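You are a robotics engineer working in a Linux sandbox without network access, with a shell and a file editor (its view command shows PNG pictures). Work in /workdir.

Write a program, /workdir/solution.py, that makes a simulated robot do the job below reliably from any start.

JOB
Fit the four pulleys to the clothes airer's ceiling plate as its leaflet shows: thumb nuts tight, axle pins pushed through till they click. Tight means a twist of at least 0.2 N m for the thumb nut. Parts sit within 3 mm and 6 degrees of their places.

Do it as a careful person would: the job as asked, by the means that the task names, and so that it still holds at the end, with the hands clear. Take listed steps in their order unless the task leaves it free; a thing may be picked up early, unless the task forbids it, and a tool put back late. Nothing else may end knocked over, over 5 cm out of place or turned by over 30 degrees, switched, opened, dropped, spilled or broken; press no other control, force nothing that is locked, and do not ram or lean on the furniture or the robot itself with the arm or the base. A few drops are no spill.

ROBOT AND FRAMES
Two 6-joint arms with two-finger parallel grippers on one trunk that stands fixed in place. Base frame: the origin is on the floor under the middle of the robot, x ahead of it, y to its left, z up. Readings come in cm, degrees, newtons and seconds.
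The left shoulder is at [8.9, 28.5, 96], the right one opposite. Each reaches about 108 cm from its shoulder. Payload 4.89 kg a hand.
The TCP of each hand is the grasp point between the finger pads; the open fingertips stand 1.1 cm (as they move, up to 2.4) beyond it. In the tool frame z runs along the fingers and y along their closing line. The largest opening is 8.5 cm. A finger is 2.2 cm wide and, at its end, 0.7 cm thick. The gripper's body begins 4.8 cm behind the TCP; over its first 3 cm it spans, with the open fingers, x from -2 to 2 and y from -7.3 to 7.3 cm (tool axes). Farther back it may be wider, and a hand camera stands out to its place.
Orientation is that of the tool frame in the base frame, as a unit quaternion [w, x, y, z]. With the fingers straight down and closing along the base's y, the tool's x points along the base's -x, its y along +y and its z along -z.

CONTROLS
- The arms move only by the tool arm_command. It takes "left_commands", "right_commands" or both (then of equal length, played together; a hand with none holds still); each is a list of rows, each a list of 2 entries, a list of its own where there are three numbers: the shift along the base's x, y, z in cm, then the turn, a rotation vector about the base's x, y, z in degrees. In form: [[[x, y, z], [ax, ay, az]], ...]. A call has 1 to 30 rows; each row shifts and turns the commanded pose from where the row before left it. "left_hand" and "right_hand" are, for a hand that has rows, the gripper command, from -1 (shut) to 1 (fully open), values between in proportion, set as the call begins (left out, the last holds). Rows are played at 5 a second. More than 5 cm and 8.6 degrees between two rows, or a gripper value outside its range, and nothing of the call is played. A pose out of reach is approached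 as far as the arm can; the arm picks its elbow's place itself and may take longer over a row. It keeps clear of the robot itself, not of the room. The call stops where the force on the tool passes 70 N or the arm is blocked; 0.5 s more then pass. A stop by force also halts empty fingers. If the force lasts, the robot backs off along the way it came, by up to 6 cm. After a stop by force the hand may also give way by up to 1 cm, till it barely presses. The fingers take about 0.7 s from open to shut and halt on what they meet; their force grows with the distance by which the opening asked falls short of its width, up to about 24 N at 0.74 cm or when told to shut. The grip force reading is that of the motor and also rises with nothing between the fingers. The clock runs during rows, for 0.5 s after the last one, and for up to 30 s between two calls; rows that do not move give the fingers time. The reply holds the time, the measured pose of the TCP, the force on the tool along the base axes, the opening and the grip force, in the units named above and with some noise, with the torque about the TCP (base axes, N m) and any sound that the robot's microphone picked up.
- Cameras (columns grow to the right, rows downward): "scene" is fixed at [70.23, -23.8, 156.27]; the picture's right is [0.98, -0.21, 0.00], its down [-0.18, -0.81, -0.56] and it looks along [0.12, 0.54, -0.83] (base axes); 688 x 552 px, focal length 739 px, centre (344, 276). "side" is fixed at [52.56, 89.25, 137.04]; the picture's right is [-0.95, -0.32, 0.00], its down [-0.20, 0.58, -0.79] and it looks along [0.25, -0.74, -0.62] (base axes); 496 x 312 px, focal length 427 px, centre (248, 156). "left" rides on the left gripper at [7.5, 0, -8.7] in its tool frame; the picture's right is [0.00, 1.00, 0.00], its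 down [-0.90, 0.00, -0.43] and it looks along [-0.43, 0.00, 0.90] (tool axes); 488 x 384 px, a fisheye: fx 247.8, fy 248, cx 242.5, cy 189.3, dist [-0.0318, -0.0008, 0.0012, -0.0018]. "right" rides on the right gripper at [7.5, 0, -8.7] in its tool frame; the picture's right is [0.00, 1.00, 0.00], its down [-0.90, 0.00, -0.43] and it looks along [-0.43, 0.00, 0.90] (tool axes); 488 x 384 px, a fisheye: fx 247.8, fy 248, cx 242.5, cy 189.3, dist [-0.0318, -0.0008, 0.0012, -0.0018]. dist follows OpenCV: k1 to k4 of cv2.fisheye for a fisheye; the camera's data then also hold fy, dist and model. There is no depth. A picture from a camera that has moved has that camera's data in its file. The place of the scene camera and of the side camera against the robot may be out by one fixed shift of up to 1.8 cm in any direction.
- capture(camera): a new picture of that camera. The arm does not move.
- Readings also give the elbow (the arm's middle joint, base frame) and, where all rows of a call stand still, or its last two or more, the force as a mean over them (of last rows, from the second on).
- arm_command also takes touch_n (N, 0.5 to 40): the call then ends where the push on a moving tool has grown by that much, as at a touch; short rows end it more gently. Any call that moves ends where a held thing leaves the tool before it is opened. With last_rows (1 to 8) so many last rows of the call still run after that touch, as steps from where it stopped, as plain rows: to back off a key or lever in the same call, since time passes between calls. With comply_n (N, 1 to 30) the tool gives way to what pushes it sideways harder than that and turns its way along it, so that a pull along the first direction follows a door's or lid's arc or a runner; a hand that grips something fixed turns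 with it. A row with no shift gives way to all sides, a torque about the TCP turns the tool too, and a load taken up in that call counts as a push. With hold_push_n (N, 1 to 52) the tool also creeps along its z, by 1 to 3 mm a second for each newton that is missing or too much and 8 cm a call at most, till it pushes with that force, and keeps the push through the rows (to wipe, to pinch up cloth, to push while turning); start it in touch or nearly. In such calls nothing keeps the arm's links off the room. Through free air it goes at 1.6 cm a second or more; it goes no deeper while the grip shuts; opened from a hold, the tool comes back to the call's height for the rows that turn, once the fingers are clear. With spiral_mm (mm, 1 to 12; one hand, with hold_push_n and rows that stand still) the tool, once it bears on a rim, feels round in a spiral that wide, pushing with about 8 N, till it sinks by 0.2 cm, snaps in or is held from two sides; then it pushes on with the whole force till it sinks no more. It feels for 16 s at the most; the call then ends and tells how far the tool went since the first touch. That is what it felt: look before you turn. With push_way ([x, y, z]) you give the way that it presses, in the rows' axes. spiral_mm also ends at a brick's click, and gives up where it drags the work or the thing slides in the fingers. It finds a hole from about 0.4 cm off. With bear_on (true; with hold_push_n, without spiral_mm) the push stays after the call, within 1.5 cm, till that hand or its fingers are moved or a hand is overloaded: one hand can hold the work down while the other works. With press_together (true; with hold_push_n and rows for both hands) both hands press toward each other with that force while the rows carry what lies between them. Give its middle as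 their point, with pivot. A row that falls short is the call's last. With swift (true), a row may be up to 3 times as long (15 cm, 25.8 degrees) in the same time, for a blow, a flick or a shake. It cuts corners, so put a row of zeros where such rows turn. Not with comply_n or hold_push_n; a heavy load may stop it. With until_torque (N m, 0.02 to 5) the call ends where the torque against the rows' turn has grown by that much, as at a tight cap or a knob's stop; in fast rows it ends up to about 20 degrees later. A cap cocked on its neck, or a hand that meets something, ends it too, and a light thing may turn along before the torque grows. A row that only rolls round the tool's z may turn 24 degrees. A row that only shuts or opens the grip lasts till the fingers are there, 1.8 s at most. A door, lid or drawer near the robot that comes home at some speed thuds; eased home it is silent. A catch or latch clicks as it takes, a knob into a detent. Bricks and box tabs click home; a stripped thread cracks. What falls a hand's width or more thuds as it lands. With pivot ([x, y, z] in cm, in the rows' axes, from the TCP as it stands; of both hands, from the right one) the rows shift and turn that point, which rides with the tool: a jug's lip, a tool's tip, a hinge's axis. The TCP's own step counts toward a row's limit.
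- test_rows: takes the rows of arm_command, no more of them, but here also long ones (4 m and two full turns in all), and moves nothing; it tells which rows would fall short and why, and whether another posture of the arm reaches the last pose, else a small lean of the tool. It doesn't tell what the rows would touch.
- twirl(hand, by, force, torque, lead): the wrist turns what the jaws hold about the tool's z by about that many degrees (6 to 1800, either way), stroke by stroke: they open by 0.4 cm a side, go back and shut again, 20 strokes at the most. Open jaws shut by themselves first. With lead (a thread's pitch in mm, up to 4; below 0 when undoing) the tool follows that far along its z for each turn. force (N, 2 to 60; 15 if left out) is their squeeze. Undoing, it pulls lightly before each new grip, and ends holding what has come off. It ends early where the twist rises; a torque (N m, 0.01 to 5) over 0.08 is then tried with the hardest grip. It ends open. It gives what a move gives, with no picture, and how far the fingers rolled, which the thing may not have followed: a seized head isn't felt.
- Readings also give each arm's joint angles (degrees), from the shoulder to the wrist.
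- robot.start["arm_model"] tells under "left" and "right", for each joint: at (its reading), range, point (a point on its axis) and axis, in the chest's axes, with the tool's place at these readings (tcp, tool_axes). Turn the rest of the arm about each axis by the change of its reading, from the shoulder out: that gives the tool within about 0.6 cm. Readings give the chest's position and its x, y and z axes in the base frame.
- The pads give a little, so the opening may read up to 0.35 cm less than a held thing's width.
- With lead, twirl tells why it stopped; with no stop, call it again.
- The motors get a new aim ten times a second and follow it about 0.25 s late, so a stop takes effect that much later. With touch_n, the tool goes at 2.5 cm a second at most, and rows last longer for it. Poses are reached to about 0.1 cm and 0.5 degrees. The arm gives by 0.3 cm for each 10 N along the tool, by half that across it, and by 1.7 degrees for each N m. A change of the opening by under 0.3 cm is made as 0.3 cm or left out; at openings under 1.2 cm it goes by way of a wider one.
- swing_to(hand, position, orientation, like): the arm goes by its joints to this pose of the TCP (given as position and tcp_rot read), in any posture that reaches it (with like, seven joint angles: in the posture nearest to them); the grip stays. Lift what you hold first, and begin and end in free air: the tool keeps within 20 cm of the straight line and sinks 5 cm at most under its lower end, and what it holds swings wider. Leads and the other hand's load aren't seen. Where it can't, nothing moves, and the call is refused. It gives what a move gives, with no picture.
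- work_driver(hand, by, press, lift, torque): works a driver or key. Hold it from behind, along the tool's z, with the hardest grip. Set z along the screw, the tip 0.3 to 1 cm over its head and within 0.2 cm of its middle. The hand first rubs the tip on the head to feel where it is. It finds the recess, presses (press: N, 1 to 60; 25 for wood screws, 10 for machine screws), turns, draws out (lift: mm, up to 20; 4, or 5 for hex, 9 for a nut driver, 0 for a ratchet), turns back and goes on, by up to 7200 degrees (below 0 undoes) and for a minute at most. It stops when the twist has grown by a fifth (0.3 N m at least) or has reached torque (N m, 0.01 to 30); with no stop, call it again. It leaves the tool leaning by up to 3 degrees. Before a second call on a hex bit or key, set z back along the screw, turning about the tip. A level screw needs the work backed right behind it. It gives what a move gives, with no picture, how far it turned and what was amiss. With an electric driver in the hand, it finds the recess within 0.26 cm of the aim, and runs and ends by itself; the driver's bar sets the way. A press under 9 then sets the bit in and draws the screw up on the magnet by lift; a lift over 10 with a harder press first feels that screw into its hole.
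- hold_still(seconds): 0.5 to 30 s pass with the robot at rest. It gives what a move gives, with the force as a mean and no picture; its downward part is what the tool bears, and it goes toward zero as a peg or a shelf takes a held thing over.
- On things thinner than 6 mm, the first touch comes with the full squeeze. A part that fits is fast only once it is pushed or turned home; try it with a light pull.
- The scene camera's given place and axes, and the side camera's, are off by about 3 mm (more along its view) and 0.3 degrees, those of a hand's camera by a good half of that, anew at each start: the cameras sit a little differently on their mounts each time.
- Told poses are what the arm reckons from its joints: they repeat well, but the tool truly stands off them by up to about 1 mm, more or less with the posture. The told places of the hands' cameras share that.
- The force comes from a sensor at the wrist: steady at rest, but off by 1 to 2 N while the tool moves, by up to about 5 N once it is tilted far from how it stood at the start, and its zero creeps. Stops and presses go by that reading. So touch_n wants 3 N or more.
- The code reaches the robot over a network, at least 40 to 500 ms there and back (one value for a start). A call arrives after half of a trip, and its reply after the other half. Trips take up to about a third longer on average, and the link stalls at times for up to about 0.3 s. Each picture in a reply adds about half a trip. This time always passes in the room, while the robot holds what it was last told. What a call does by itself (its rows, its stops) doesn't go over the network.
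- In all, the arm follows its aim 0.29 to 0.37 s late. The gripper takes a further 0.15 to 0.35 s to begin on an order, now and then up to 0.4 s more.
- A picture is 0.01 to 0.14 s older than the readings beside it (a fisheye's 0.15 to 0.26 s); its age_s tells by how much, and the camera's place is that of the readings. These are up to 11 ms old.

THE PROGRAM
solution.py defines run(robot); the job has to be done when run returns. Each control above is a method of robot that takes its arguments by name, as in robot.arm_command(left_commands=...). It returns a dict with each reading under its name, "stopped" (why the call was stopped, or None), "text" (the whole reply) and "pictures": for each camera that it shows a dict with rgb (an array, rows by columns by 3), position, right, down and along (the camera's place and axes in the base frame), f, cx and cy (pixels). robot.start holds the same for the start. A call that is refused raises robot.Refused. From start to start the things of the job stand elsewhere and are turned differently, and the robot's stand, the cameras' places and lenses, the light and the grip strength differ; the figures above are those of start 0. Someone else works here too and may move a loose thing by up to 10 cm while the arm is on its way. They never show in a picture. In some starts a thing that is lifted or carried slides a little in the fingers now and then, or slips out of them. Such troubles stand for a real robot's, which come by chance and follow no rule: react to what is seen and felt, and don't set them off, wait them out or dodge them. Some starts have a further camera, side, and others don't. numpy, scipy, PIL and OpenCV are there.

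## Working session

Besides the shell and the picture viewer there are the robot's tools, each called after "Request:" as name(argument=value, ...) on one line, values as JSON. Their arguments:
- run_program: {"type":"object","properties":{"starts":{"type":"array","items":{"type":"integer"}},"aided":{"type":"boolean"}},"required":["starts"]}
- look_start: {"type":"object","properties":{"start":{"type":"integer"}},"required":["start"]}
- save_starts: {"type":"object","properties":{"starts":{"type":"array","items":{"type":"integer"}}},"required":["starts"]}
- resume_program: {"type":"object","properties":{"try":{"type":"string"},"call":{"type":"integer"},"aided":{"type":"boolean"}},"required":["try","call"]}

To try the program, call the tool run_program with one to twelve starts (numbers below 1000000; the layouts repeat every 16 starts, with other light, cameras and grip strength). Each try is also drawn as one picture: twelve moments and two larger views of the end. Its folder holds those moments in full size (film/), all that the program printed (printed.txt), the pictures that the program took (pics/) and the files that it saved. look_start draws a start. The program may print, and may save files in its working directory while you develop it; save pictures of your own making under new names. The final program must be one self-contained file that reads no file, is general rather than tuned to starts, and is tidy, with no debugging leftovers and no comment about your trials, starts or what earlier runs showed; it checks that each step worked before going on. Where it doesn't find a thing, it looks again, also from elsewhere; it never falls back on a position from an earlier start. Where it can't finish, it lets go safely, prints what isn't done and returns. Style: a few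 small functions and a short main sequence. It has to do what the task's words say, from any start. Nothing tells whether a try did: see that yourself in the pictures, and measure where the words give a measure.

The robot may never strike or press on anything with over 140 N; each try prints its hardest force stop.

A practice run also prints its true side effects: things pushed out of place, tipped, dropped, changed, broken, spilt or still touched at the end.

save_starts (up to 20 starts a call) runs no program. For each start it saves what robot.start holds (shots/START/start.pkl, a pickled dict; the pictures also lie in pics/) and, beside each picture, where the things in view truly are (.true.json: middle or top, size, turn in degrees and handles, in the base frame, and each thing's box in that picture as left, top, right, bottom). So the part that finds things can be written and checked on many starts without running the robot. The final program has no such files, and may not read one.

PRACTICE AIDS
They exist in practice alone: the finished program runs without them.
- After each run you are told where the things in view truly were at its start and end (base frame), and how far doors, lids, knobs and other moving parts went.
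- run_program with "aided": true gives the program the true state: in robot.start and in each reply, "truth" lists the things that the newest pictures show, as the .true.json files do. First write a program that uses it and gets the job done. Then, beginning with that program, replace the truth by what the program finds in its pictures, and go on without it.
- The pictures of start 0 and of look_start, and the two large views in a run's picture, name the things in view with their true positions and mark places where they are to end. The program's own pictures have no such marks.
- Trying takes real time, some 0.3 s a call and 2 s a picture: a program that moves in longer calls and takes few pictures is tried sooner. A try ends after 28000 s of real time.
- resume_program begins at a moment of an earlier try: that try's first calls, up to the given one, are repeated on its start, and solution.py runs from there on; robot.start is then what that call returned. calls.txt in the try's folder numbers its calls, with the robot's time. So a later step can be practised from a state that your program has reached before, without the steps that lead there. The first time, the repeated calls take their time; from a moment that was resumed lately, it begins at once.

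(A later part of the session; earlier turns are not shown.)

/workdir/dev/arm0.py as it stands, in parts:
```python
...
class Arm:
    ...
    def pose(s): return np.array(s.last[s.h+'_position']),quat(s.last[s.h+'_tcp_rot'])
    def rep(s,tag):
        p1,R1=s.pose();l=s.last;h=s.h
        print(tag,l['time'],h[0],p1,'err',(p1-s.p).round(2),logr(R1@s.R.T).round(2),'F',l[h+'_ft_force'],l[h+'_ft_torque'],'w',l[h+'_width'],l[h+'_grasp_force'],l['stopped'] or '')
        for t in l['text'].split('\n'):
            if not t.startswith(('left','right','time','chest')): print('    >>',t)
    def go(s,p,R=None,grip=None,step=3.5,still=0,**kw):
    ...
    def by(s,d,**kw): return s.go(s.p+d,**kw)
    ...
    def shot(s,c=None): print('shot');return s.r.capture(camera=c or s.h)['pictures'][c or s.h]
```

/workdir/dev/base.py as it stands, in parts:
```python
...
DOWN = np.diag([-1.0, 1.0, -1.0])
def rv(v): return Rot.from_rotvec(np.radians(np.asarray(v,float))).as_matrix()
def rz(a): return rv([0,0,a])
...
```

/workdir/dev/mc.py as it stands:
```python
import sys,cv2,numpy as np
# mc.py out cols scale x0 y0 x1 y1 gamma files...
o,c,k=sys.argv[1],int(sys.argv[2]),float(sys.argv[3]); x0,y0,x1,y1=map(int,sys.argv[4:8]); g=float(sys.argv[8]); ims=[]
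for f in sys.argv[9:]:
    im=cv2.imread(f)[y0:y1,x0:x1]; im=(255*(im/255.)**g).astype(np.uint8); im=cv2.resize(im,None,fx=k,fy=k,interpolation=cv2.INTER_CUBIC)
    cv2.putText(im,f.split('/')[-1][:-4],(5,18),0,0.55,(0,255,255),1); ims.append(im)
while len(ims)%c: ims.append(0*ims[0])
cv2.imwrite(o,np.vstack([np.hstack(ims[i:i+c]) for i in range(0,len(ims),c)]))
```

View /workdir/v/a.png

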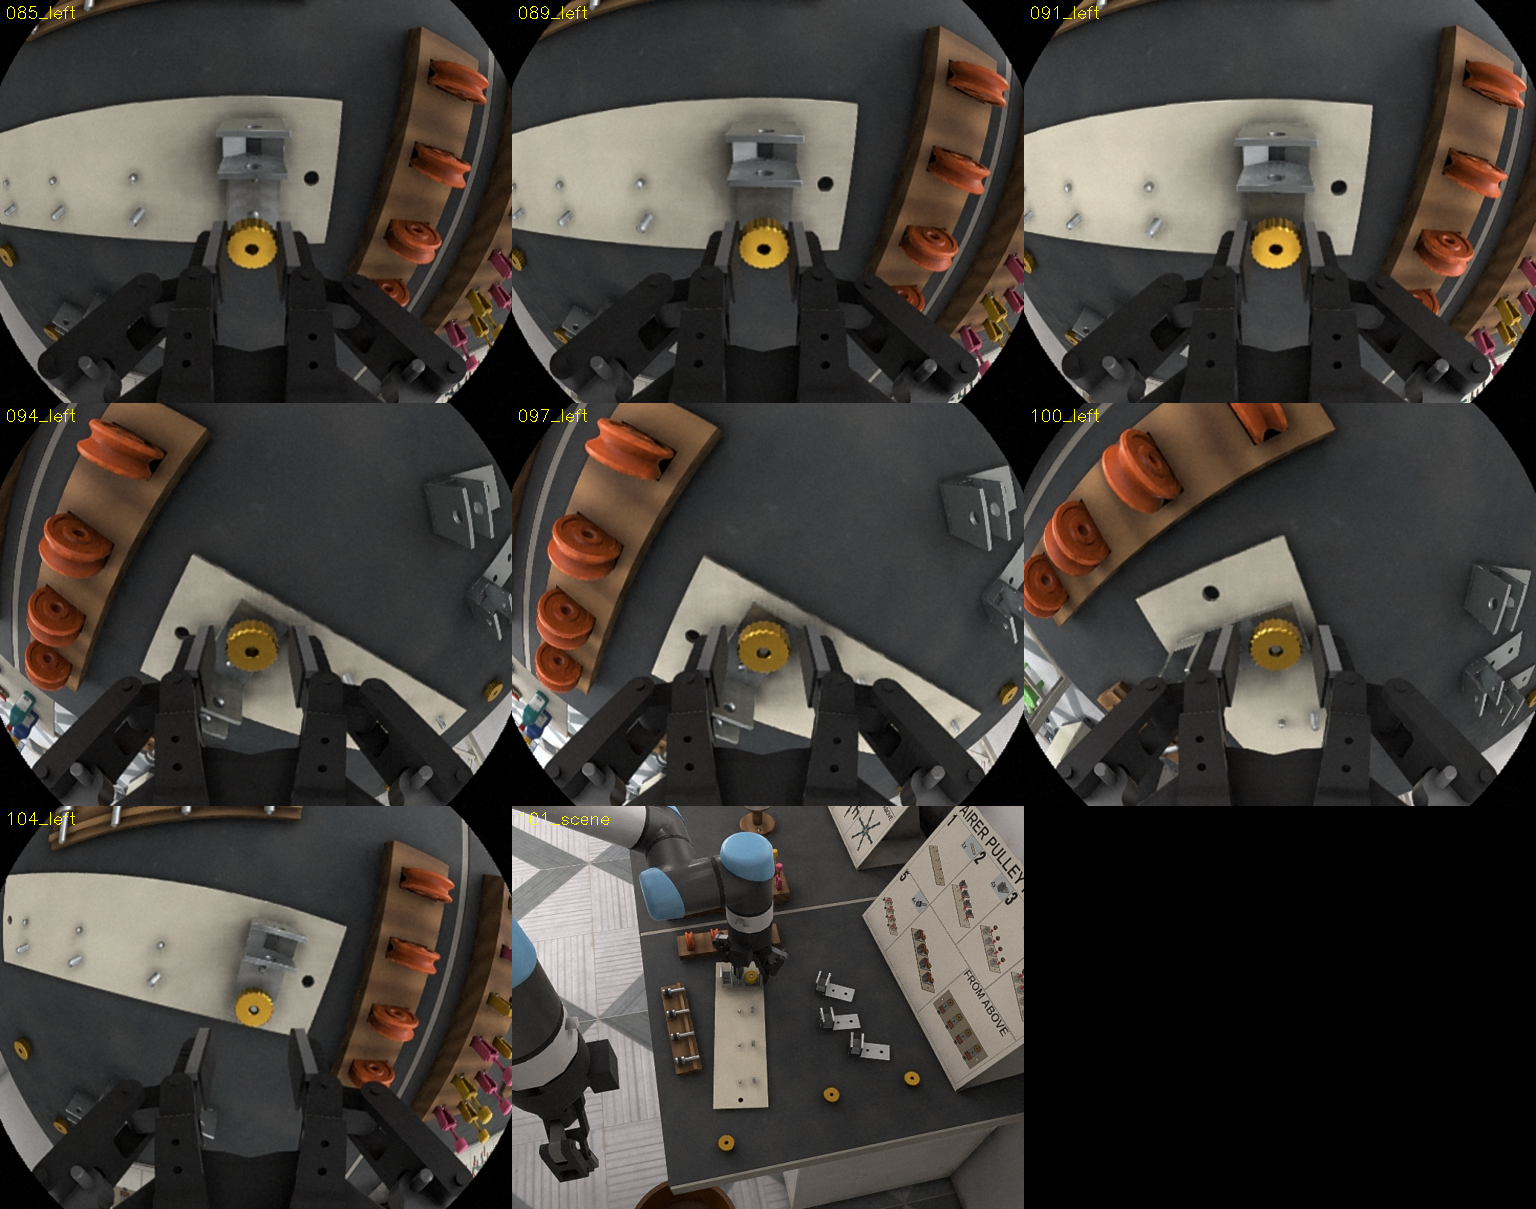

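```bash
cd /workdir; cat >> dev/arm0.py <<'E'
    def rows(s,rows,grip=None,**kw):
        a={s.h+'_commands':rows}
        if grip is not None:a[s.h+'_hand']=grip/4.25-1
        s.last=s.r.arm_command(**a,**kw)
        for d,w in rows: s.p=s.p+d; s.R=rv(w)@s.R
        s.rep('rows')
        if s.last['stopped'] or 'hold_push_n' in kw: s.p,s.R=s.pose()
    def truth(s,*names):
        r=s.r.capture(camera=s.h); T=r['truth']
        if isinstance(T,dict): T=T['things']
        for t in T:
            if any(n in t['name'] for n in names) and np.linalg.norm(np.array(t['centre'])-s.p)<(9 if 'plate' not in t['name'] else 30): print('    T',t['name'],t['centre'],t['yaw'],t['tilt'],t['foot_top_z'])
Z=[[0,0,0],[0,0,0]]
E
cat > dev/e3.py <<'E'
def run(robot):
    L=Arm(robot,'left')
    L.by([-.09,-.11,0],still=2)
    L.by([0,0,-1.2],step=.1,touch_n=4)
    L.by([0,0,0],still=5,hold_push_n=5);L.truth('nut','plate')
    L.rows([[[0,0,0],[0,0,-23]]]*7,hold_push_n=4);L.truth('nut','plate')
    for k in range(9):
        j=L.last['left_joint angles'][-1]
        L.rows([Z]*3+[[[0,0,0],[0,0,(160-j)/14]]]*14,grip=3.6)
        if k<4: L.rows([Z]*3+[[[0,0,-.1*23/360],[0,0,-23]]]*14,grip=0,until_torque=.12)
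        else: L.rows([Z]*3+[[[0,0,0],[0,0,-12]]]*27,grip=0,until_torque=.12,hold_push_n=10)
        st=L.last['stopped'];L.truth('nut','plate')
        if st:break
    L.rows([Z]*3,hold_push_n=15)
    for k in range(6):
        L.rows([[[0,0,0],[0,0,-1.5]]]*2+[Z]*3,hold_push_n=15)
        if abs(L.last['left_ft_torque'][2])>.3:break
    L.truth('nut','plate')
    L.rows([Z]*3,grip=3.8)
    L.by([0,0,6]);L.go(L.p,DOWN);L.truth('nut','plate','yoke')
    W=np.array([84.95,47.3,74.4]);WR=rz(-2)@DOWN
    L.go(W+[0,0,7],WR,grip=4.8);L.shot();L.go(W+[0,0,1.7],step=1.5,still=2);L.shot();L.rows([Z]*4,grip=0);L.shot();L.by([0,0,5]);L.truth('wheel')
E
cat dev/base.py dev/arm0.py dev/e3.py > solution.py
```

```text
(no output)
```

Request:
resume_program(try="runs/003_start0", call=66, aided=true)

```text
start 0: the program ran to its end; ended at 194 s after 39 calls; force stops 0; side effects: ap wheel3 is still touched; picture: runs/005_start0/film.png
truly, at the start (base frame, cm): ceiling plate middle [78.5, 26.3, 72.9], turned -86.0 degrees; pulley yoke middle [93.1, 42.5, 73.7], turned -67.0 degrees; pulley wheel middle [69.9, 47.8, 74.4], turned -92.0 degrees; pulley yoke middle [94.8, 31.6, 73.7], turned -120.0 degrees; pulley wheel middle [74.9, 47.6, 74.4], turned -92.0 degrees; pulley yoke middle [93.7, 24.6, 73.7], turned -96.0 degrees; pulley wheel middle [79.9, 47.4, 74.4], turned -92.0 degrees; pulley yoke middle [97.0, 17.8, 73.7], turned -110.0 degrees; pulley wheel middle [84.9, 47.3, 74.4], turned -92.0 degrees; thumb nut middle [88.0, 10.5, 72.7], turned 164.0 degrees; axle pin middle [65.4, 37.0, 73.5], turned -88.0 degrees; thumb nut middle [102.0, 10.6, 72.7], turned -117.0 degrees; axle pin middle [65.5, 32.0, 73.5], turned -88.0 degrees; thumb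 nut middle [69.7, 6.0, 72.7], turned -36.0 degrees; axle pin middle [65.7, 27.0, 73.5], turned -88.0 degrees; thumb nut middle [75.6, 6.5, 72.7], turned 133.0 degrees
truly, at the end (base frame, cm): ceiling plate middle [78.3, 26.3, 72.9], turned -85.0 degrees; pulley yoke middle [77.5, 37.1, 74.1], turned -87.0 degrees; pulley wheel middle [69.9, 47.8, 74.4], turned -92.0 degrees; pulley yoke middle [94.8, 31.6, 73.7], turned -120.0 degrees; pulley wheel middle [74.9, 47.6, 74.4], turned -92.0 degrees; pulley yoke middle [93.7, 24.6, 73.7], turned -96.0 degrees; pulley wheel middle [79.9, 47.4, 74.4], turned -92.0 degrees; pulley yoke middle [97.0, 17.8, 73.7], turned -110.0 degrees; pulley wheel middle [84.9, 47.3, 78.9], turned -93.0 degrees; thumb nut middle [88.0, 10.5, 72.7], turned 164.0 degrees; axle pin middle [65.4, 37.0, 73.5], turned -88.0 degrees; thumb nut middle [102.0, 10.6, 72.7], turned -117.0 degrees; axle pin middle [65.5, 32.0, 73.5], turned -88.0 degrees; thumb nut middle [69.7, 6.0, 72.7], turned -36.0 degrees; axle pin middle [65.7, 27.0, 73.5], turned -88.0 degrees; thumb nut middle [79.6, 37.2, 73.6], turned 24.0 degrees
26] err [-0.11 -0.12 -0.3 ] [-0.42  0.24 -0.15] F [-0.2, 0.2, 0.1] [-0.03, -0.05, -0.01] w 3.6 0.0 
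rows 163.3 l [79.93 37.13 75.07] err [-0.09 -0.15 -0.49] [  -0.15    0.08 -125.55] F [-0.9, -0.4, 1.0] [0.02, -0.02, -0.03] w 2.52 23.6 stopped in row 12 (left hand): the torque grew by the amount asked; the commanded pose is now the measured one
    >> stopped in row 12 (left hand): the torque grew by the amount asked; the commanded pose is now the measured one
    T ceiling plate [78.5, 26.2, 72.9] -86.0 0 [72.0, 73.9]
    T thumb nut [79.9, 37.1, 73.6] 35.0 0 [72.9, 74.3]
rows 165.8 l [79.93 37.13 75.06] err [ 0.    0.   -0.01] [-0.    0.    0.16] F [-5.6, 0.2, 16.6] [-0.02, 0.1, 0.03] w 2.52 23.7 
rows 168.0 l [79.93 37.13 75.06] err [0. 0. 0.] [0.09 0.07 0.07] F [-4.5, 0.2, 14.3] [-0.05, 0.1, 0.07] w 2.52 23.8 
rows 170.1 l [79.93 37.13 75.06] err [0. 0. 0.] [-0.16  0.03 -0.12] F [-4.1, 0.2, 14.7] [-0.02, 0.15, 0.09] w 2.52 24.3 
rows 172.2 l [79.93 37.13 75.06] err [0. 0. 0.] [ 0.16 -0.03  0.3 ] F [-4.6, 0.1, 14.9] [-0.03, 0.07, 0.08] w 2.52 23.8 
rows 174.4 l [79.94 37.13 75.05] err [ 0.01  0.   -0.01] [-0.12  0.19  0.52] F [-3.4, -0.3, 14.5] [-0.04, 0.16, 0.49] w 2.52 23.6 
    T ceiling plate [78.5, 26.2, 72.9] -86.0 0 [72.0, 73.9]
    T thumb nut [79.9, 37.1, 73.6] 24.0 0 [72.9, 74.3]
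rows 177.6 l [79.97 37.11 75.08] err [ 0.03 -0.02  0.03] [0. 0. 0.] F [0.9, -1.0, 2.5] [-0.01, 0.02, 0.02] w 3.84 0.1 
go 179.2 l [79.95 37.11 80.31] err [ 0.01 -0.02 -0.74] [-0.07 -0.32 -0.83] F [0.0, 0.2, -0.4] [-0.03, -0.01, 0.0] w 3.79 0.1 
go 182.1 l [79.94 37.11 80.33] err [ 0.   -0.02 -0.72] [-0.46 -0.34 -0.8 ] F [0.1, -0.2, -0.3] [0.03, 0.0, 0.01] w 3.79 0.1 
    T ceiling plate [78.3, 26.3, 72.9] -85.0 0 [72.0, 73.9]
    T pulley yoke [77.5, 37.1, 74.1] -87.0 90 [72.4, 75.8]
    T thumb nut [79.6, 37.2, 73.6] 24.0 0 [72.9, 74.3]
go 184.6 l [84.93 47.27 80.73] err [-0.02 -0.03 -0.67] [-0.46 -0.11 -0.98] F [0.0, -0.1, 0.1] [0.02, -0.01, 0.0] w 4.8 0.0 
shot
go 187.7 l [85.   47.3  75.59] err [ 0.05  0.   -0.51] [-0.35 -0.11 -0.98] F [0.4, 0.2, 2.7] [0.04, -0.04, -0.01] w 4.84 0.4 
shot
rows 191.1 l [84.97 47.28 75.78] err [ 0.02 -0.02 -0.32] [-0.01 -0.34 -0.98] F [1.2, 0.3, 6.4] [0.02, 0.01, -0.02] w 3.72 24.0 
shot
go 193.4 l [84.97 47.29 80.34] err [ 0.02 -0.01 -0.76] [-0.12 -0.23 -0.98] F [0.1, 0.1, -0.2] [-0.01, -0.01, -0.01] w 3.72 24.0 
    T pulley wheel [79.9, 47.4, 74.4] -92.0 90 [72.5, 76.3]
    T pulley wheel [84.9, 47.3, 78.9] -93.0 90 [77.1, 80.8]
```

```bash
cd /workdir; cut -c1-260 runs/005_start0/printed.txt
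```

```text
go 100.3 l [80.   37.24 77.08] err [ 0.05  0.01 -0.01] [0. 0. 0.] F [-0.2, 0.2, -0.6] [-0.03, -0.03, 0.0] w 2.52 24.0 
go 104.2 l [79.89 37.25 75.97] err [-0.06  0.02  0.08] [0. 0. 0.] F [-1.5, 0.1, 0.2] [0.03, -0.03, -0.01] w 2.52 23.7 stopped in row 13 (left hand): the force on the tool changed by as much as was asked; the commanded pose now lies on the row's line, as far al
    >> stopped in row 13 (left hand): the force on the tool changed by as much as was asked; the commanded pose now lies on the row's line, as far along as the tool got
go 106.5 l [79.89 37.25 75.97] err [0. 0. 0.] [0. 0. 0.] F [-2.0, 0.1, 4.3] [0.05, 0.04, -0.01] w 2.52 23.2 
    T ceiling plate [78.5, 26.3, 72.9] -86.0 0 [72.0, 73.9]
    T thumb nut [80.0, 37.2, 74.0] 139.0 0 [73.3, 74.7]
rows 109.9 l [80.02 37.28 75.92] err [ 0.13  0.03 -0.05] [ 0.09 -0.25 -0.05] F [0.4, 2.6, 2.5] [0.01, 0.03, 0.02] w 2.52 23.7 
    T ceiling plate [78.5, 26.3, 72.9] -86.0 0 [72.0, 73.9]
    T thumb nut [80.0, 37.2, 74.0] -22.0 0 [73.2, 74.7]
rows 115.6 l [79.94 37.2  75.78] err [-0.08 -0.08 -0.14] [-0.31  0.22 -0.21] F [-0.1, 0.0, 0.0] [0.0, -0.02, 0.0] w 3.64 0.1 
rows 120.7 l [79.96 37.23 75.68] err [-0.06 -0.05 -0.15] [-0.27  0.17 -0.3 ] F [0.2, -0.1, 0.4] [0.03, -0.02, 0.03] w 2.56 23.6 
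    T ceiling plate [78.5, 26.3, 72.9] -86.0 0 [72.0, 73.9]
    T thumb nut [80.0, 37.2, 73.9] 16.0 0 [73.2, 74.6]
rows 126.4 l [79.95 37.22 75.64] err [-0.07 -0.06 -0.19] [-0.08  0.2  -0.02] F [-0.3, 0.3, -0.5] [-0.03, -0.06, 0.0] w 3.64 0.1 
rows 131.5 l [79.95 37.24 75.57] err [-0.07 -0.04 -0.17] [-0.02  0.11 -0.34] F [0.5, 0.2, 0.0] [-0.01, 0.0, 0.03] w 2.6 23.9 
    T ceiling plate [78.5, 26.3, 72.9] -86.0 0 [72.0, 73.9]
    T thumb nut [80.0, 37.2, 73.8] 54.0 0 [73.1, 74.5]
rows 137.1 l [79.94 37.22 75.55] err [-0.08 -0.06 -0.19] [-0.21  0.1  -0.15] F [-0.2, 0.0, 0.2] [0.0, -0.05, 0.01] w 3.56 0.0 
rows 142.1 l [79.95 37.22 75.45] err [-0.07 -0.06 -0.2 ] [-0.11 -0.03 -0.23] F [-0.5, 0.3, 2.8] [-0.02, -0.07, 0.03] w 2.56 23.7 
    T ceiling plate [78.5, 26.3, 72.9] -86.0 0 [72.0, 73.9]
    T thumb nut [80.0, 37.2, 73.7] 92.0 0 [73.0, 74.4]
rows 147.6 l [79.91 37.2  75.35] err [-0.11 -0.08 -0.3 ] [-0.19  0.21 -0.05] F [0.0, -0.2, -0.3] [0.02, -0.01, 0.0] w 3.64 0.1 
rows 152.7 l [79.93 37.16 75.3 ] err [-0.09 -0.12 -0.26] [-0.14  0.09 -0.36] F [-0.1, 0.0, 2.8] [0.02, 0.0, 0.03] w 2.48 23.8 
    T ceiling plate [78.5, 26.2, 72.9] -86.0 0 [72.0, 73.9]
    T thumb nut [80.0, 37.2, 73.6] 129.0 0 [72.9, 74.3]
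rows 158.5 l [79.91 37.16 75.26] err [-0.11 -0.12 -0.3 ] [-0.42  0.24 -0.15] F [-0.2, 0.2, 0.1] [-0.03, -0.05, -0.01] w 3.6 0.0 
rows 163.3 l [79.93 37.13 75.07] err [-0.09 -0.15 -0.49] [  -0.15    0.08 -125.55] F [-0.9, -0.4, 1.0] [0.02, -0.02, -0.03] w 2.52 23.6 stopped in row 12 (left hand): the torque grew by the amount asked; the commanded pose is now the measured one
    >> stopped in row 12 (left hand): the torque grew by the amount asked; the commanded pose is now the measured one
    T ceiling plate [78.5, 26.2, 72.9] -86.0 0 [72.0, 73.9]
    T thumb nut [79.9, 37.1, 73.6] 35.0 0 [72.9, 74.3]
rows 165.8 l [79.93 37.13 75.06] err [ 0.    0.   -0.01] [-0.    0.    0.16] F [-5.6, 0.2, 16.6] [-0.02, 0.1, 0.03] w 2.52 23.7 
rows 168.0 l [79.93 37.13 75.06] err [0. 0. 0.] [0.09 0.07 0.07] F [-4.5, 0.2, 14.3] [-0.05, 0.1, 0.07] w 2.52 23.8 
rows 170.1 l [79.93 37.13 75.06] err [0. 0. 0.] [-0.16  0.03 -0.12] F [-4.1, 0.2, 14.7] [-0.02, 0.15, 0.09] w 2.52 24.3 
rows 172.2 l [79.93 37.13 75.06] err [0. 0. 0.] [ 0.16 -0.03  0.3 ] F [-4.6, 0.1, 14.9] [-0.03, 0.07, 0.08] w 2.52 23.8 
rows 174.4 l [79.94 37.13 75.05] err [ 0.01  0.   -0.01] [-0.12  0.19  0.52] F [-3.4, -0.3, 14.5] [-0.04, 0.16, 0.49] w 2.52 23.6 
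    T ceiling plate [78.5, 26.2, 72.9] -86.0 0 [72.0, 73.9]
    T thumb nut [79.9, 37.1, 73.6] 24.0 0 [72.9, 74.3]
rows 177.6 l [79.97 37.11 75.08] err [ 0.03 -0.02  0.03] [0. 0. 0.] F [0.9, -1.0, 2.5] [-0.01, 0.02, 0.02] w 3.84 0.1 
go 179.2 l [79.95 37.11 80.31] err [ 0.01 -0.02 -0.74] [-0.07 -0.32 -0.83] F [0.0, 0.2, -0.4] [-0.03, -0.01, 0.0] w 3.79 0.1 
go 182.1 l [79.94 37.11 80.33] err [ 0.   -0.02 -0.72] [-0.46 -0.34 -0.8 ] F [0.1, -0.2, -0.3] [0.03, 0.0, 0.01] w 3.79 0.1 
    T ceiling plate [78.3, 26.3, 72.9] -85.0 0 [72.0, 73.9]
    T pulley yoke [77.5, 37.1, 74.1] -87.0 90 [72.4, 75.8]
    T thumb nut [79.6, 37.2, 73.6] 24.0 0 [72.9, 74.3]
go 184.6 l [84.93 47.27 80.73] err [-0.02 -0.03 -0.67] [-0.46 -0.11 -0.98] F [0.0, -0.1, 0.1] [0.02, -0.01, 0.0] w 4.8 0.0 
shot
go 187.7 l [85.   47.3  75.59] err [ 0.05  0.   -0.51] [-0.35 -0.11 -0.98] F [0.4, 0.2, 2.7] [0.04, -0.04, -0.01] w 4.84 0.4 
shot
rows 191.1 l [84.97 47.28 75.78] err [ 0.02 -0.02 -0.32] [-0.01 -0.34 -0.98] F [1.2, 0.3, 6.4] [0.02, 0.01, -0.02] w 3.72 24.0 
shot
go 193.4 l [84.97 47.29 80.34] err [ 0.02 -0.01 -0.76] [-0.12 -0.23 -0.98] F [0.1, 0.1, -0.2] [-0.01, -0.01, -0.01] w 3.72 24.0 
    T pulley wheel [79.9, 47.4, 74.4] -92.0 90 [72.5, 76.3]
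    T pulley wheel [84.9, 47.3, 78.9] -93.0 90 [77.1, 80.8]
```

```bash
cd /workdir; cat > dev/e4.py <<'E'
def run(robot):
    L=Arm(robot,'left')
    YR=rz(3);Y=np.array([77.6,37.1,72.4]);C=Y+YR@[-2.475,0,0];S=np.array([79.7,37.2,72.4])
    L.go(C+[0,0,8],YR@DOWN);L.go(C+[0,0,7.0],still=2);L.shot()
    L.go(C+[0,0,3.5],step=.2,touch_n=3);L.truth('wheel','yoke')
    L.rows([Z]*3,grip=4.8);L.p,L.R=L.pose();L.by([0,0,5]);L.truth('wheel','yoke')
    L.go(S+[0,0,8],rz(100)@DOWN,grip=3.6);L.go(S+[0,0,3.25],step=1.5,touch_n=5)
    for k in range(4):
        L.rows([Z]*3+[[[0,0,-.1*12/360],[0,0,-12]]]*22,grip=0,until_torque=.1)
        st=L.last['stopped'];L.truth('nut','plate')
        if st:break
        L.rows([Z]*3+[[[0,0,0],[0,0,22]]]*12,grip=3.6)
    L.by([0,0,-.3],still=2)
    for k in range(12):
        L.rows([[[0,0,0],[0,0,-1.5]]]*2+[Z]*2)
        if abs(L.last['left_ft_torque'][2])>.33:break
    L.truth('nut','plate')
    L.rows([Z]*3,grip=3.6);L.p,L.R=L.pose()
    L.by([0,0,6]);L.go(L.p,DOWN);L.truth('nut','plate','yoke','wheel')
    P=np.array([65.53,37.0,73.5]);PR=rz(2);G=P+PR@[-1.9,0,0]
    L.go(G+[0,0,7],PR@DOWN,grip=1.8);L.go(G+[0,0,3.4],still=2);L.shot();L.go(G+[0,0,1.3],step=.1,touch_n=3);L.shot()
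    L.by([0,0,.15],still=1);L.rows([Z]*4,grip=0);L.shot();L.by([0,0,4]);L.truth('pin')
E
cat dev/base.py dev/arm0.py dev/e4.py > solution.py; tail -2 runs/005_start0/calls.txt
```

```text
104 193.4 s arm_command
105 193.9 s capture
```

Request:
resume_program(try="runs/005_start0", call=104, aided=true)

```text
start 0: the program ran to its end; ended at 294 s after 46 calls; force stops 0; side effects: ap pin0 is still touched; picture: runs/006_start0/film.png
truly, at the start (base frame, cm): ceiling plate middle [78.5, 26.3, 72.9], turned -86.0 degrees; pulley yoke middle [93.1, 42.5, 73.7], turned -67.0 degrees; pulley wheel middle [69.9, 47.8, 74.4], turned -92.0 degrees; pulley yoke middle [94.8, 31.6, 73.7], turned -120.0 degrees; pulley wheel middle [74.9, 47.6, 74.4], turned -92.0 degrees; pulley yoke middle [93.7, 24.6, 73.7], turned -96.0 degrees; pulley wheel middle [79.9, 47.4, 74.4], turned -92.0 degrees; pulley yoke middle [97.0, 17.8, 73.7], turned -110.0 degrees; pulley wheel middle [84.9, 47.3, 74.4], turned -92.0 degrees; thumb nut middle [88.0, 10.5, 72.7], turned 164.0 degrees; axle pin middle [65.4, 37.0, 73.5], turned -88.0 degrees; thumb nut middle [102.0, 10.6, 72.7], turned -117.0 degrees; axle pin middle [65.5, 32.0, 73.5], turned -88.0 degrees; thumb nut middle [69.7, 6.0, 72.7], turned -36.0 degrees; axle pin middle [65.7, 27.0, 73.5], turned -88.0 degrees; thumb nut middle [75.6, 6.5, 72.7], turned 133.0 degrees
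truly, at the end (base frame, cm): ceiling plate middle [78.3, 26.3, 72.9], turned -85.0 degrees; pulley yoke middle [77.5, 37.1, 74.1], turned -87.0 degrees; pulley wheel middle [69.9, 47.8, 74.4], turned -92.0 degrees; pulley yoke middle [94.8, 31.6, 73.7], turned -120.0 degrees; pulley wheel middle [74.9, 47.6, 74.4], turned -92.0 degrees; pulley yoke middle [93.7, 24.6, 73.7], turned -96.0 degrees; pulley wheel middle [79.9, 47.4, 74.4], turned -92.0 degrees; pulley yoke middle [97.0, 17.8, 73.7], turned -110.0 degrees; pulley wheel middle [75.0, 36.9, 74.9], turned -87.0 degrees; thumb nut middle [88.0, 10.5, 72.7], turned 164.0 degrees; axle pin middle [65.3, 37.0, 77.5], turned -88.0 degrees; thumb nut middle [102.0, 10.6, 72.7], turned -117.0 degrees; axle pin middle [65.6, 32.0, 73.5], turned -88.0 degrees; thumb nut middle [69.7, 6.0, 72.7], turned -36.0 degrees; axle pin middle [65.7, 27.0, 73.5], turned -88.0 degrees; thumb nut middle [79.7, 37.2, 73.4], turned 121.0 degrees
rr [0.04 0.   0.16] [-0.09 -0.18  0.18] F [-0.6, 0.1, 3.8] [0.0, 0.01, 0.06] w 2.56 23.9 
rows 264.7 l [79.65 37.24 75.49] err [0.   0.01 0.15] [-0.11 -0.4   0.66] F [1.1, -0.3, 3.6] [0.02, -0.02, 0.02] w 2.56 24.0 
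rows 266.6 l [79.67 37.23 75.47] err [0.02 0.   0.13] [-0.08 -0.05  0.33] F [-0.1, -0.3, 3.0] [0.07, -0.01, -0.03] w 2.52 23.6 
rows 268.5 l [79.67 37.23 75.46] err [0.02 0.   0.12] [ 0.03 -0.06  0.56] F [0.7, 0.2, 2.0] [0.05, 0.0, 0.11] w 2.52 23.7 
rows 270.5 l [79.67 37.23 75.45] err [0.02 0.   0.11] [-0.08 -0.04  0.79] F [-0.7, -0.2, 3.4] [0.09, -0.06, 0.16] w 2.52 24.0 
    T ceiling plate [78.3, 26.3, 72.9] -85.0 0 [72.0, 73.9]
    T thumb nut [79.7, 37.2, 73.4] 122.0 0 [72.7, 74.1]
rows 273.3 l [79.68 37.23 75.36] err [0.03 0.   0.02] [-0.07 -0.04  0.09] F [0.1, -0.3, 0.0] [0.04, 0.0, 0.01] w 3.64 0.1 
go 274.8 l [79.63 37.24 81.29] err [-0.05  0.01 -0.07] [-0.   -0.    0.11] F [0.0, 0.2, -0.2] [-0.04, 0.0, 0.0] w 3.64 0.1 
go 276.5 l [79.64 37.22 81.32] err [-0.04 -0.01 -0.04] [ 0.11 -0.23  0.11] F [0.2, 0.1, 0.2] [-0.02, 0.01, 0.0] w 3.64 0.0 
    T ceiling plate [78.3, 26.3, 72.9] -85.0 0 [72.0, 73.9]
    T pulley yoke [77.5, 37.1, 74.1] -87.0 90 [72.4, 75.8]
    T pulley wheel [75.0, 36.9, 74.9] -87.0 90 [73.0, 76.8]
    T thumb nut [79.7, 37.2, 73.4] 121.0 0 [72.7, 74.1]
go 279.2 l [63.55 36.93 80.49] err [-0.08 -0.   -0.01] [ 0.35 -0.11  0.18] F [0.0, 0.2, -0.1] [-0.04, -0.01, 0.01] w 1.83 0.1 
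go 281.3 l [63.59 36.89 76.87] err [-0.04 -0.04 -0.03] [0.34 0.12 0.18] F [0.0, 0.0, 0.2] [-0.01, -0.01, 0.01] w 1.83 0.1 
shot
go 286.9 l [63.58 36.91 75.26] err [-0.05 -0.02  0.46] [0.34 0.12 0.18] F [-0.5, 0.0, 0.3] [0.01, -0.09, 0.01] w 1.83 0.0 stopped in row 19 (left hand): the force on the tool changed by as much as was asked; the commanded pose now lies on the row's line, as far along as the tool got
    >> stopped in row 19 (left hand): the force on the tool changed by as much as was asked; the commanded pose now lies on the row's line, as far along as the tool got
shot
go 289.0 l [63.6  36.89 75.38] err [ 0.02 -0.02 -0.03] [0. 0. 0.] F [-0.2, -0.2, 0.2] [0.03, -0.06, 0.0] w 1.83 0.1 
rows 291.4 l [63.6  36.88 75.4 ] err [ 0.02 -0.03 -0.01] [0. 0. 0.] F [-0.1, -0.4, 0.8] [0.01, -0.05, 0.0] w 1.36 23.6 
shot
go 293.6 l [63.57 36.9  79.45] err [-0.01 -0.01  0.04] [0. 0. 0.] F [0.2, 0.1, -0.3] [-0.03, 0.02, 0.0] w 1.36 23.9 
    T axle pin [65.3, 37.0, 77.5] -88.0 90 [76.8, 78.2]
    T axle pin [65.6, 32.0, 73.5] -88.0 90 [72.8, 74.2]
```

```bash
cd /workdir; cut -c1-200 runs/006_start0/printed.txt | grep -v '>> stopped'; P=runs/006_start0/pics; python3 dev/mc.py v/a.png 5 2 160 130 320 310 0.7 $(ls $P/*left.png)
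```

```text
go 195.5 l [75.06 36.94 80.45] err [-0.07 -0.03  0.05] [-0.35  0.11 -0.02] F [0.1, -0.2, -0.1] [0.03, 0.0, 0.01] w 3.72 23.9 
go 197.3 l [75.12 36.98 79.45] err [-0.01  0.01  0.05] [-0.35  0.22 -0.02] F [0.3, 0.3, 0.5] [-0.05, 0.03, 0.0] w 3.72 23.6 
shot
go 202.6 l [75.1  36.98 76.35] err [-0.03  0.01  0.45] [-0.35  0.22 -0.02] F [0.1, 0.5, 1.0] [-0.06, -0.02, -0.01] w 3.72 24.4 stopped in row 18 (left hand): the force on the tool changed by as much a
    T pulley yoke [77.5, 37.1, 74.1] -87.0 90 [72.4, 75.8]
    T pulley wheel [75.0, 36.9, 74.9] -87.0 89 [73.0, 76.8]
rows 205.1 l [75.1  36.98 76.34] err [ 0.    0.   -0.01] [0. 0. 0.] F [0.3, 0.1, 0.3] [-0.01, 0.03, 0.01] w 4.84 0.0 
go 206.6 l [75.1  36.96 81.3 ] err [ 0.   -0.02 -0.04] [ 0.   -0.11  0.  ] F [0.2, -0.1, 0.0] [0.01, 0.0, -0.01] w 4.84 0.1 
    T pulley yoke [77.5, 37.1, 74.1] -87.0 90 [72.4, 75.8]
    T pulley wheel [74.9, 36.9, 74.9] -87.0 90 [73.0, 76.8]
go 211.0 l [79.61 37.23 80.43] err [-0.09  0.03  0.03] [-0.26  0.22  0.3 ] F [-0.1, 0.0, 0.1] [-0.01, -0.03, 0.0] w 3.64 0.1 
go 214.1 l [79.67 37.22 75.64] err [-0.03  0.02 -0.01] [-0.26  0.22  0.23] F [-0.5, 0.1, 0.4] [-0.03, -0.08, 0.01] w 3.64 0.0 
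rows 221.5 l [79.69 37.25 75.59] err [-0.01  0.05  0.01] [-0.16  0.32  0.21] F [0.1, -0.1, -2.0] [0.01, -0.06, -0.02] w 2.52 23.4 
    T ceiling plate [78.3, 26.3, 72.9] -85.0 0 [72.0, 73.9]
    T thumb nut [79.7, 37.2, 73.5] 120.0 0 [72.8, 74.2]
rows 227.4 l [79.68 37.27 75.66] err [-0.02  0.07  0.08] [0.12 0.5  0.23] F [-0.2, 0.2, 0.1] [-0.03, -0.04, 0.01] w 3.64 0.0 
rows 235.0 l [79.64 37.24 75.6 ] err [-0.06  0.04  0.1 ] [-0.23 -0.03  0.1 ] F [0.4, 0.5, 0.0] [-0.06, -0.02, 0.01] w 2.56 23.4 
    T ceiling plate [78.3, 26.3, 72.9] -85.0 0 [72.0, 73.9]
    T thumb nut [79.7, 37.2, 73.4] -144.0 0 [72.7, 74.1]
rows 241.1 l [79.66 37.23 75.65] err [-0.04  0.03  0.15] [ 0.15  0.18 -0.02] F [-0.1, 0.1, 0.2] [-0.01, -0.02, 0.0] w 3.56 0.0 
rows 244.8 l [79.65 37.23 75.64] err [-0.05  0.03  0.21] [   0.13    0.38 -177.11] F [-0.1, 0.4, 0.2] [-0.04, -0.03, 0.0] w 2.56 24.1 stopped in row 12 (left hand): the torque grew by the amount asked
    T ceiling plate [78.3, 26.3, 72.9] -85.0 0 [72.0, 73.9]
    T thumb nut [79.7, 37.2, 73.4] 128.0 0 [72.7, 74.1]
go 247.2 l [79.65 37.23 75.64] err [0.  0.  0.3] [ 0.02 -0.11  0.34] F [-2.0, 0.1, 6.3] [-0.02, 0.01, 0.06] w 2.56 22.6 
rows 249.2 l [79.65 37.23 75.64] err [0.  0.  0.3] [0.   0.01 0.66] F [-2.0, 0.0, 6.3] [0.02, 0.02, 0.14] w 2.56 23.9 
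rows 251.1 l [79.66 37.24 75.62] err [0.01 0.01 0.28] [-0.1  -0.12  0.89] F [-1.3, 0.1, 6.1] [0.08, 0.07, 0.15] w 2.56 23.4 
rows 253.1 l [79.68 37.24 75.59] err [0.03 0.01 0.25] [-0.09 -0.22  0.67] F [-1.2, 0.3, 5.9] [-0.05, 0.03, 0.15] w 2.56 23.7 
rows 254.9 l [79.7  37.25 75.59] err [0.05 0.02 0.25] [0.01 0.02 0.68] F [-0.5, -0.5, 3.3] [0.07, -0.01, 0.12] w 2.6 23.5 
rows 256.9 l [79.66 37.25 75.57] err [0.01 0.02 0.23] [ 0.02 -0.2   0.58] F [-1.6, -0.2, 4.0] [0.06, -0.01, 0.1] w 2.6 23.7 
rows 258.8 l [79.69 37.25 75.55] err [0.04 0.02 0.21] [-0.09 -0.2   0.72] F [-0.9, 0.0, 4.3] [-0.01, -0.03, 0.12] w 2.6 23.5 
rows 260.8 l [79.65 37.25 75.54] err [0.   0.02 0.2 ] [ 0.02 -0.19  0.51] F [-1.4, -0.1, 4.2] [0.0, 0.02, 0.07] w 2.6 24.0 
rows 262.7 l [79.69 37.23 75.5 ] err [0.04 0.   0.16] [-0.09 -0.18  0.18] F [-0.6, 0.1, 3.8] [0.0, 0.01, 0.06] w 2.56 23.9 
rows 264.7 l [79.65 37.24 75.49] err [0.   0.01 0.15] [-0.11 -0.4   0.66] F [1.1, -0.3, 3.6] [0.02, -0.02, 0.02] w 2.56 24.0 
rows 266.6 l [79.67 37.23 75.47] err [0.02 0.   0.13] [-0.08 -0.05  0.33] F [-0.1, -0.3, 3.0] [0.07, -0.01, -0.03] w 2.52 23.6 
rows 268.5 l [79.67 37.23 75.46] err [0.02 0.   0.12] [ 0.03 -0.06  0.56] F [0.7, 0.2, 2.0] [0.05, 0.0, 0.11] w 2.52 23.7 
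rows 270.5 l [79.67 37.23 75.45] err [0.02 0.   0.11] [-0.08 -0.04  0.79] F [-0.7, -0.2, 3.4] [0.09, -0.06, 0.16] w 2.52 24.0 
    T ceiling plate [78.3, 26.3, 72.9] -85.0 0 [72.0, 73.9]
    T thumb nut [79.7, 37.2, 73.4] 122.0 0 [72.7, 74.1]
rows 273.3 l [79.68 37.23 75.36] err [0.03 0.   0.02] [-0.07 -0.04  0.09] F [0.1, -0.3, 0.0] [0.04, 0.0, 0.01] w 3.64 0.1 
go 274.8 l [79.63 37.24 81.29] err [-0.05  0.01 -0.07] [-0.   -0.    0.11] F [0.0, 0.2, -0.2] [-0.04, 0.0, 0.0] w 3.64 0.1 
go 276.5 l [79.64 37.22 81.32] err [-0.04 -0.01 -0.04] [ 0.11 -0.23  0.11] F [0.2, 0.1, 0.2] [-0.02, 0.01, 0.0] w 3.64 0.0 
    T ceiling plate [78.3, 26.3, 72.9] -85.0 0 [72.0, 73.9]
    T pulley yoke [77.5, 37.1, 74.1] -87.0 90 [72.4, 75.8]
    T pulley wheel [75.0, 36.9, 74.9] -87.0 90 [73.0, 76.8]
    T thumb nut [79.7, 37.2, 73.4] 121.0 0 [72.7, 74.1]
go 279.2 l [63.55 36.93 80.49] err [-0.08 -0.   -0.01] [ 0.35 -0.11  0.18] F [0.0, 0.2, -0.1] [-0.04, -0.01, 0.01] w 1.83 0.1 
go 281.3 l [63.59 36.89 76.87] err [-0.04 -0.04 -0.03] [0.34 0.12 0.18] F [0.0, 0.0, 0.2] [-0.01, -0.01, 0.01] w 1.83 0.1 
shot
go 286.9 l [63.58 36.91 75.26] err [-0.05 -0.02  0.46] [0.34 0.12 0.18] F [-0.5, 0.0, 0.3] [0.01, -0.09, 0.01] w 1.83 0.0 stopped in row 19 (left hand): the force on the tool changed by as much as was
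shot
go 289.0 l [63.6  36.89 75.38] err [ 0.02 -0.02 -0.03] [0. 0. 0.] F [-0.2, -0.2, 0.2] [0.03, -0.06, 0.0] w 1.83 0.1 
rows 291.4 l [63.6  36.88 75.4 ] err [ 0.02 -0.03 -0.01] [0. 0. 0.] F [-0.1, -0.4, 0.8] [0.01, -0.05, 0.0] w 1.36 23.6 
shot
go 293.6 l [63.57 36.9  79.45] err [-0.01 -0.01  0.04] [0. 0. 0.] F [0.2, 0.1, -0.3] [-0.03, 0.02, 0.0] w 1.36 23.9 
    T axle pin [65.3, 37.0, 77.5] -88.0 90 [76.8, 78.2]
    T axle pin [65.6, 32.0, 73.5] -88.0 90 [72.8, 74.2]
```

View /workdir/v/a.png

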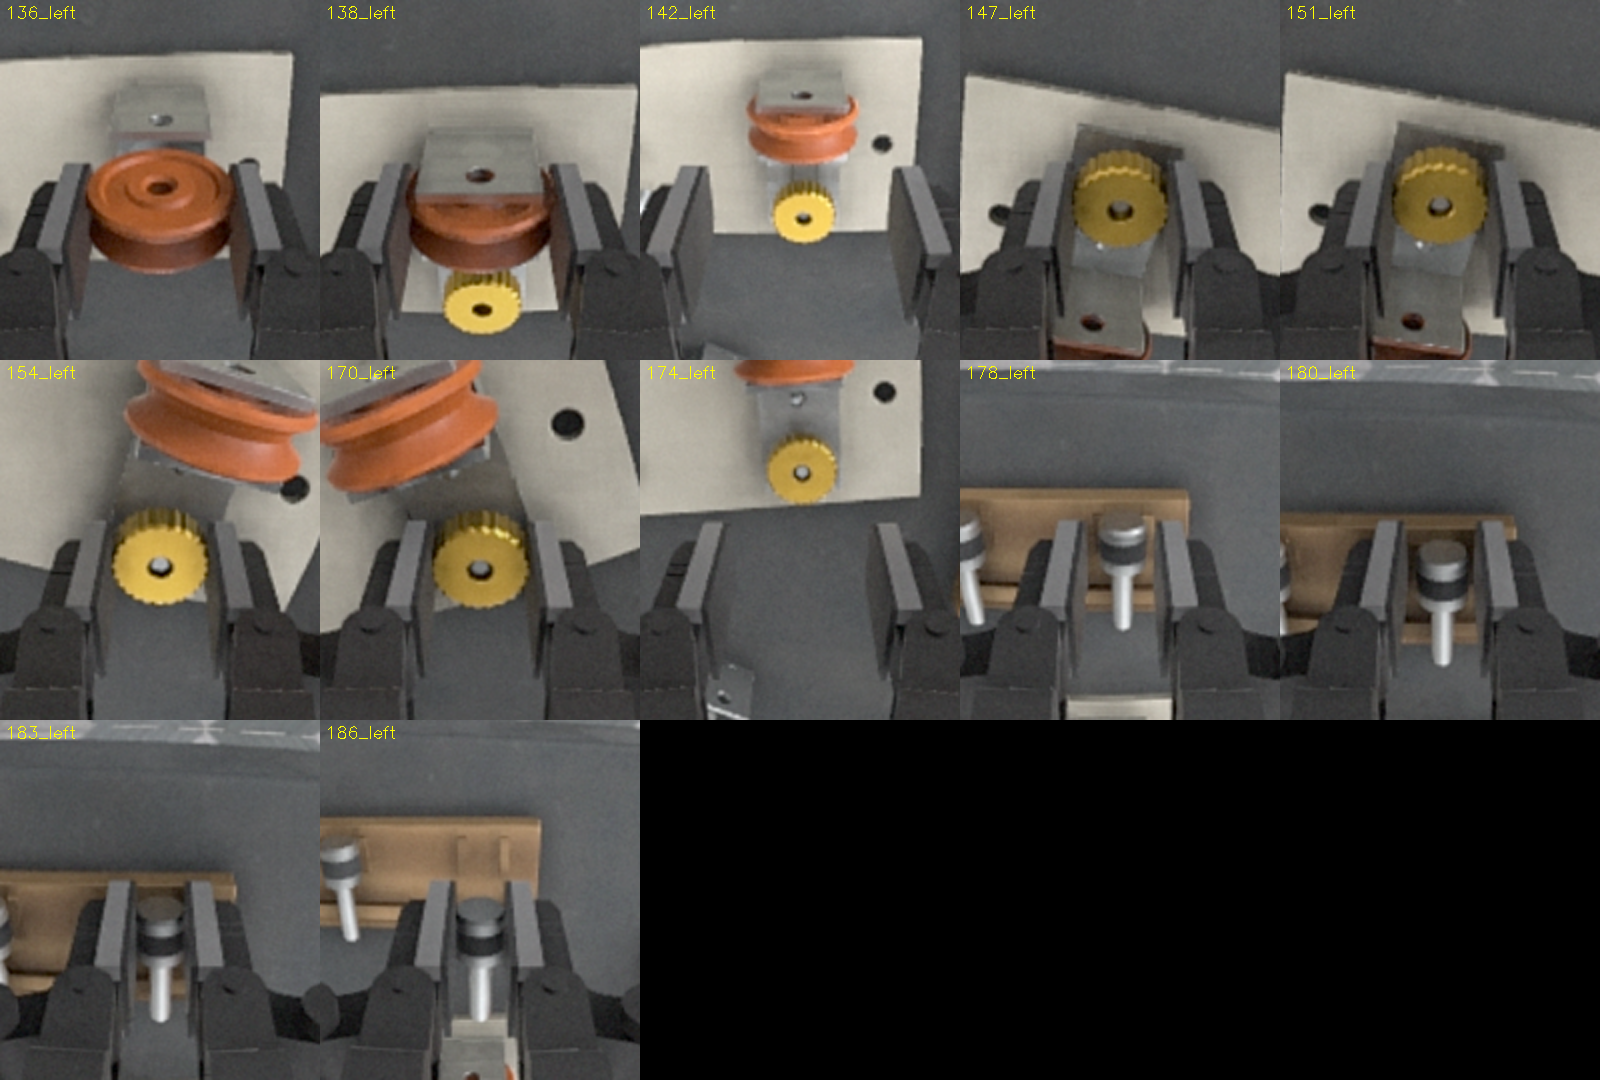

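```bash
cd /workdir; cat > dev/e5.py <<'E'
def run(robot):
    L=Arm(robot,'left');Rt=Arm(robot,'right')
    YR=rz(3);C=np.array([75.1,36.97,74.9]);a=YR[:,0]
    T=C-5.5*a+[0,0,1.9]
    L.go(T+[0,0,3],YR@DOWN);L.go(T,still=2);L.truth('pin','plate')
    for k in range(9):
        L.by(.4*a,step=.1,touch_n=4,still=0)
        if k in(0,3,5):L.truth('pin','plate')
        if L.last['stopped']:break
    L.truth('pin','plate','wheel')
    for k in range(6):
        L.by(.15*a,step=.05,still=2);L.truth('pin','plate')
E
cat dev/base.py dev/arm0.py dev/e5.py > solution.py; tail -2 runs/006_start0/calls.txt
```

```text
149 293.6 s arm_command
150 294.0 s capture
```

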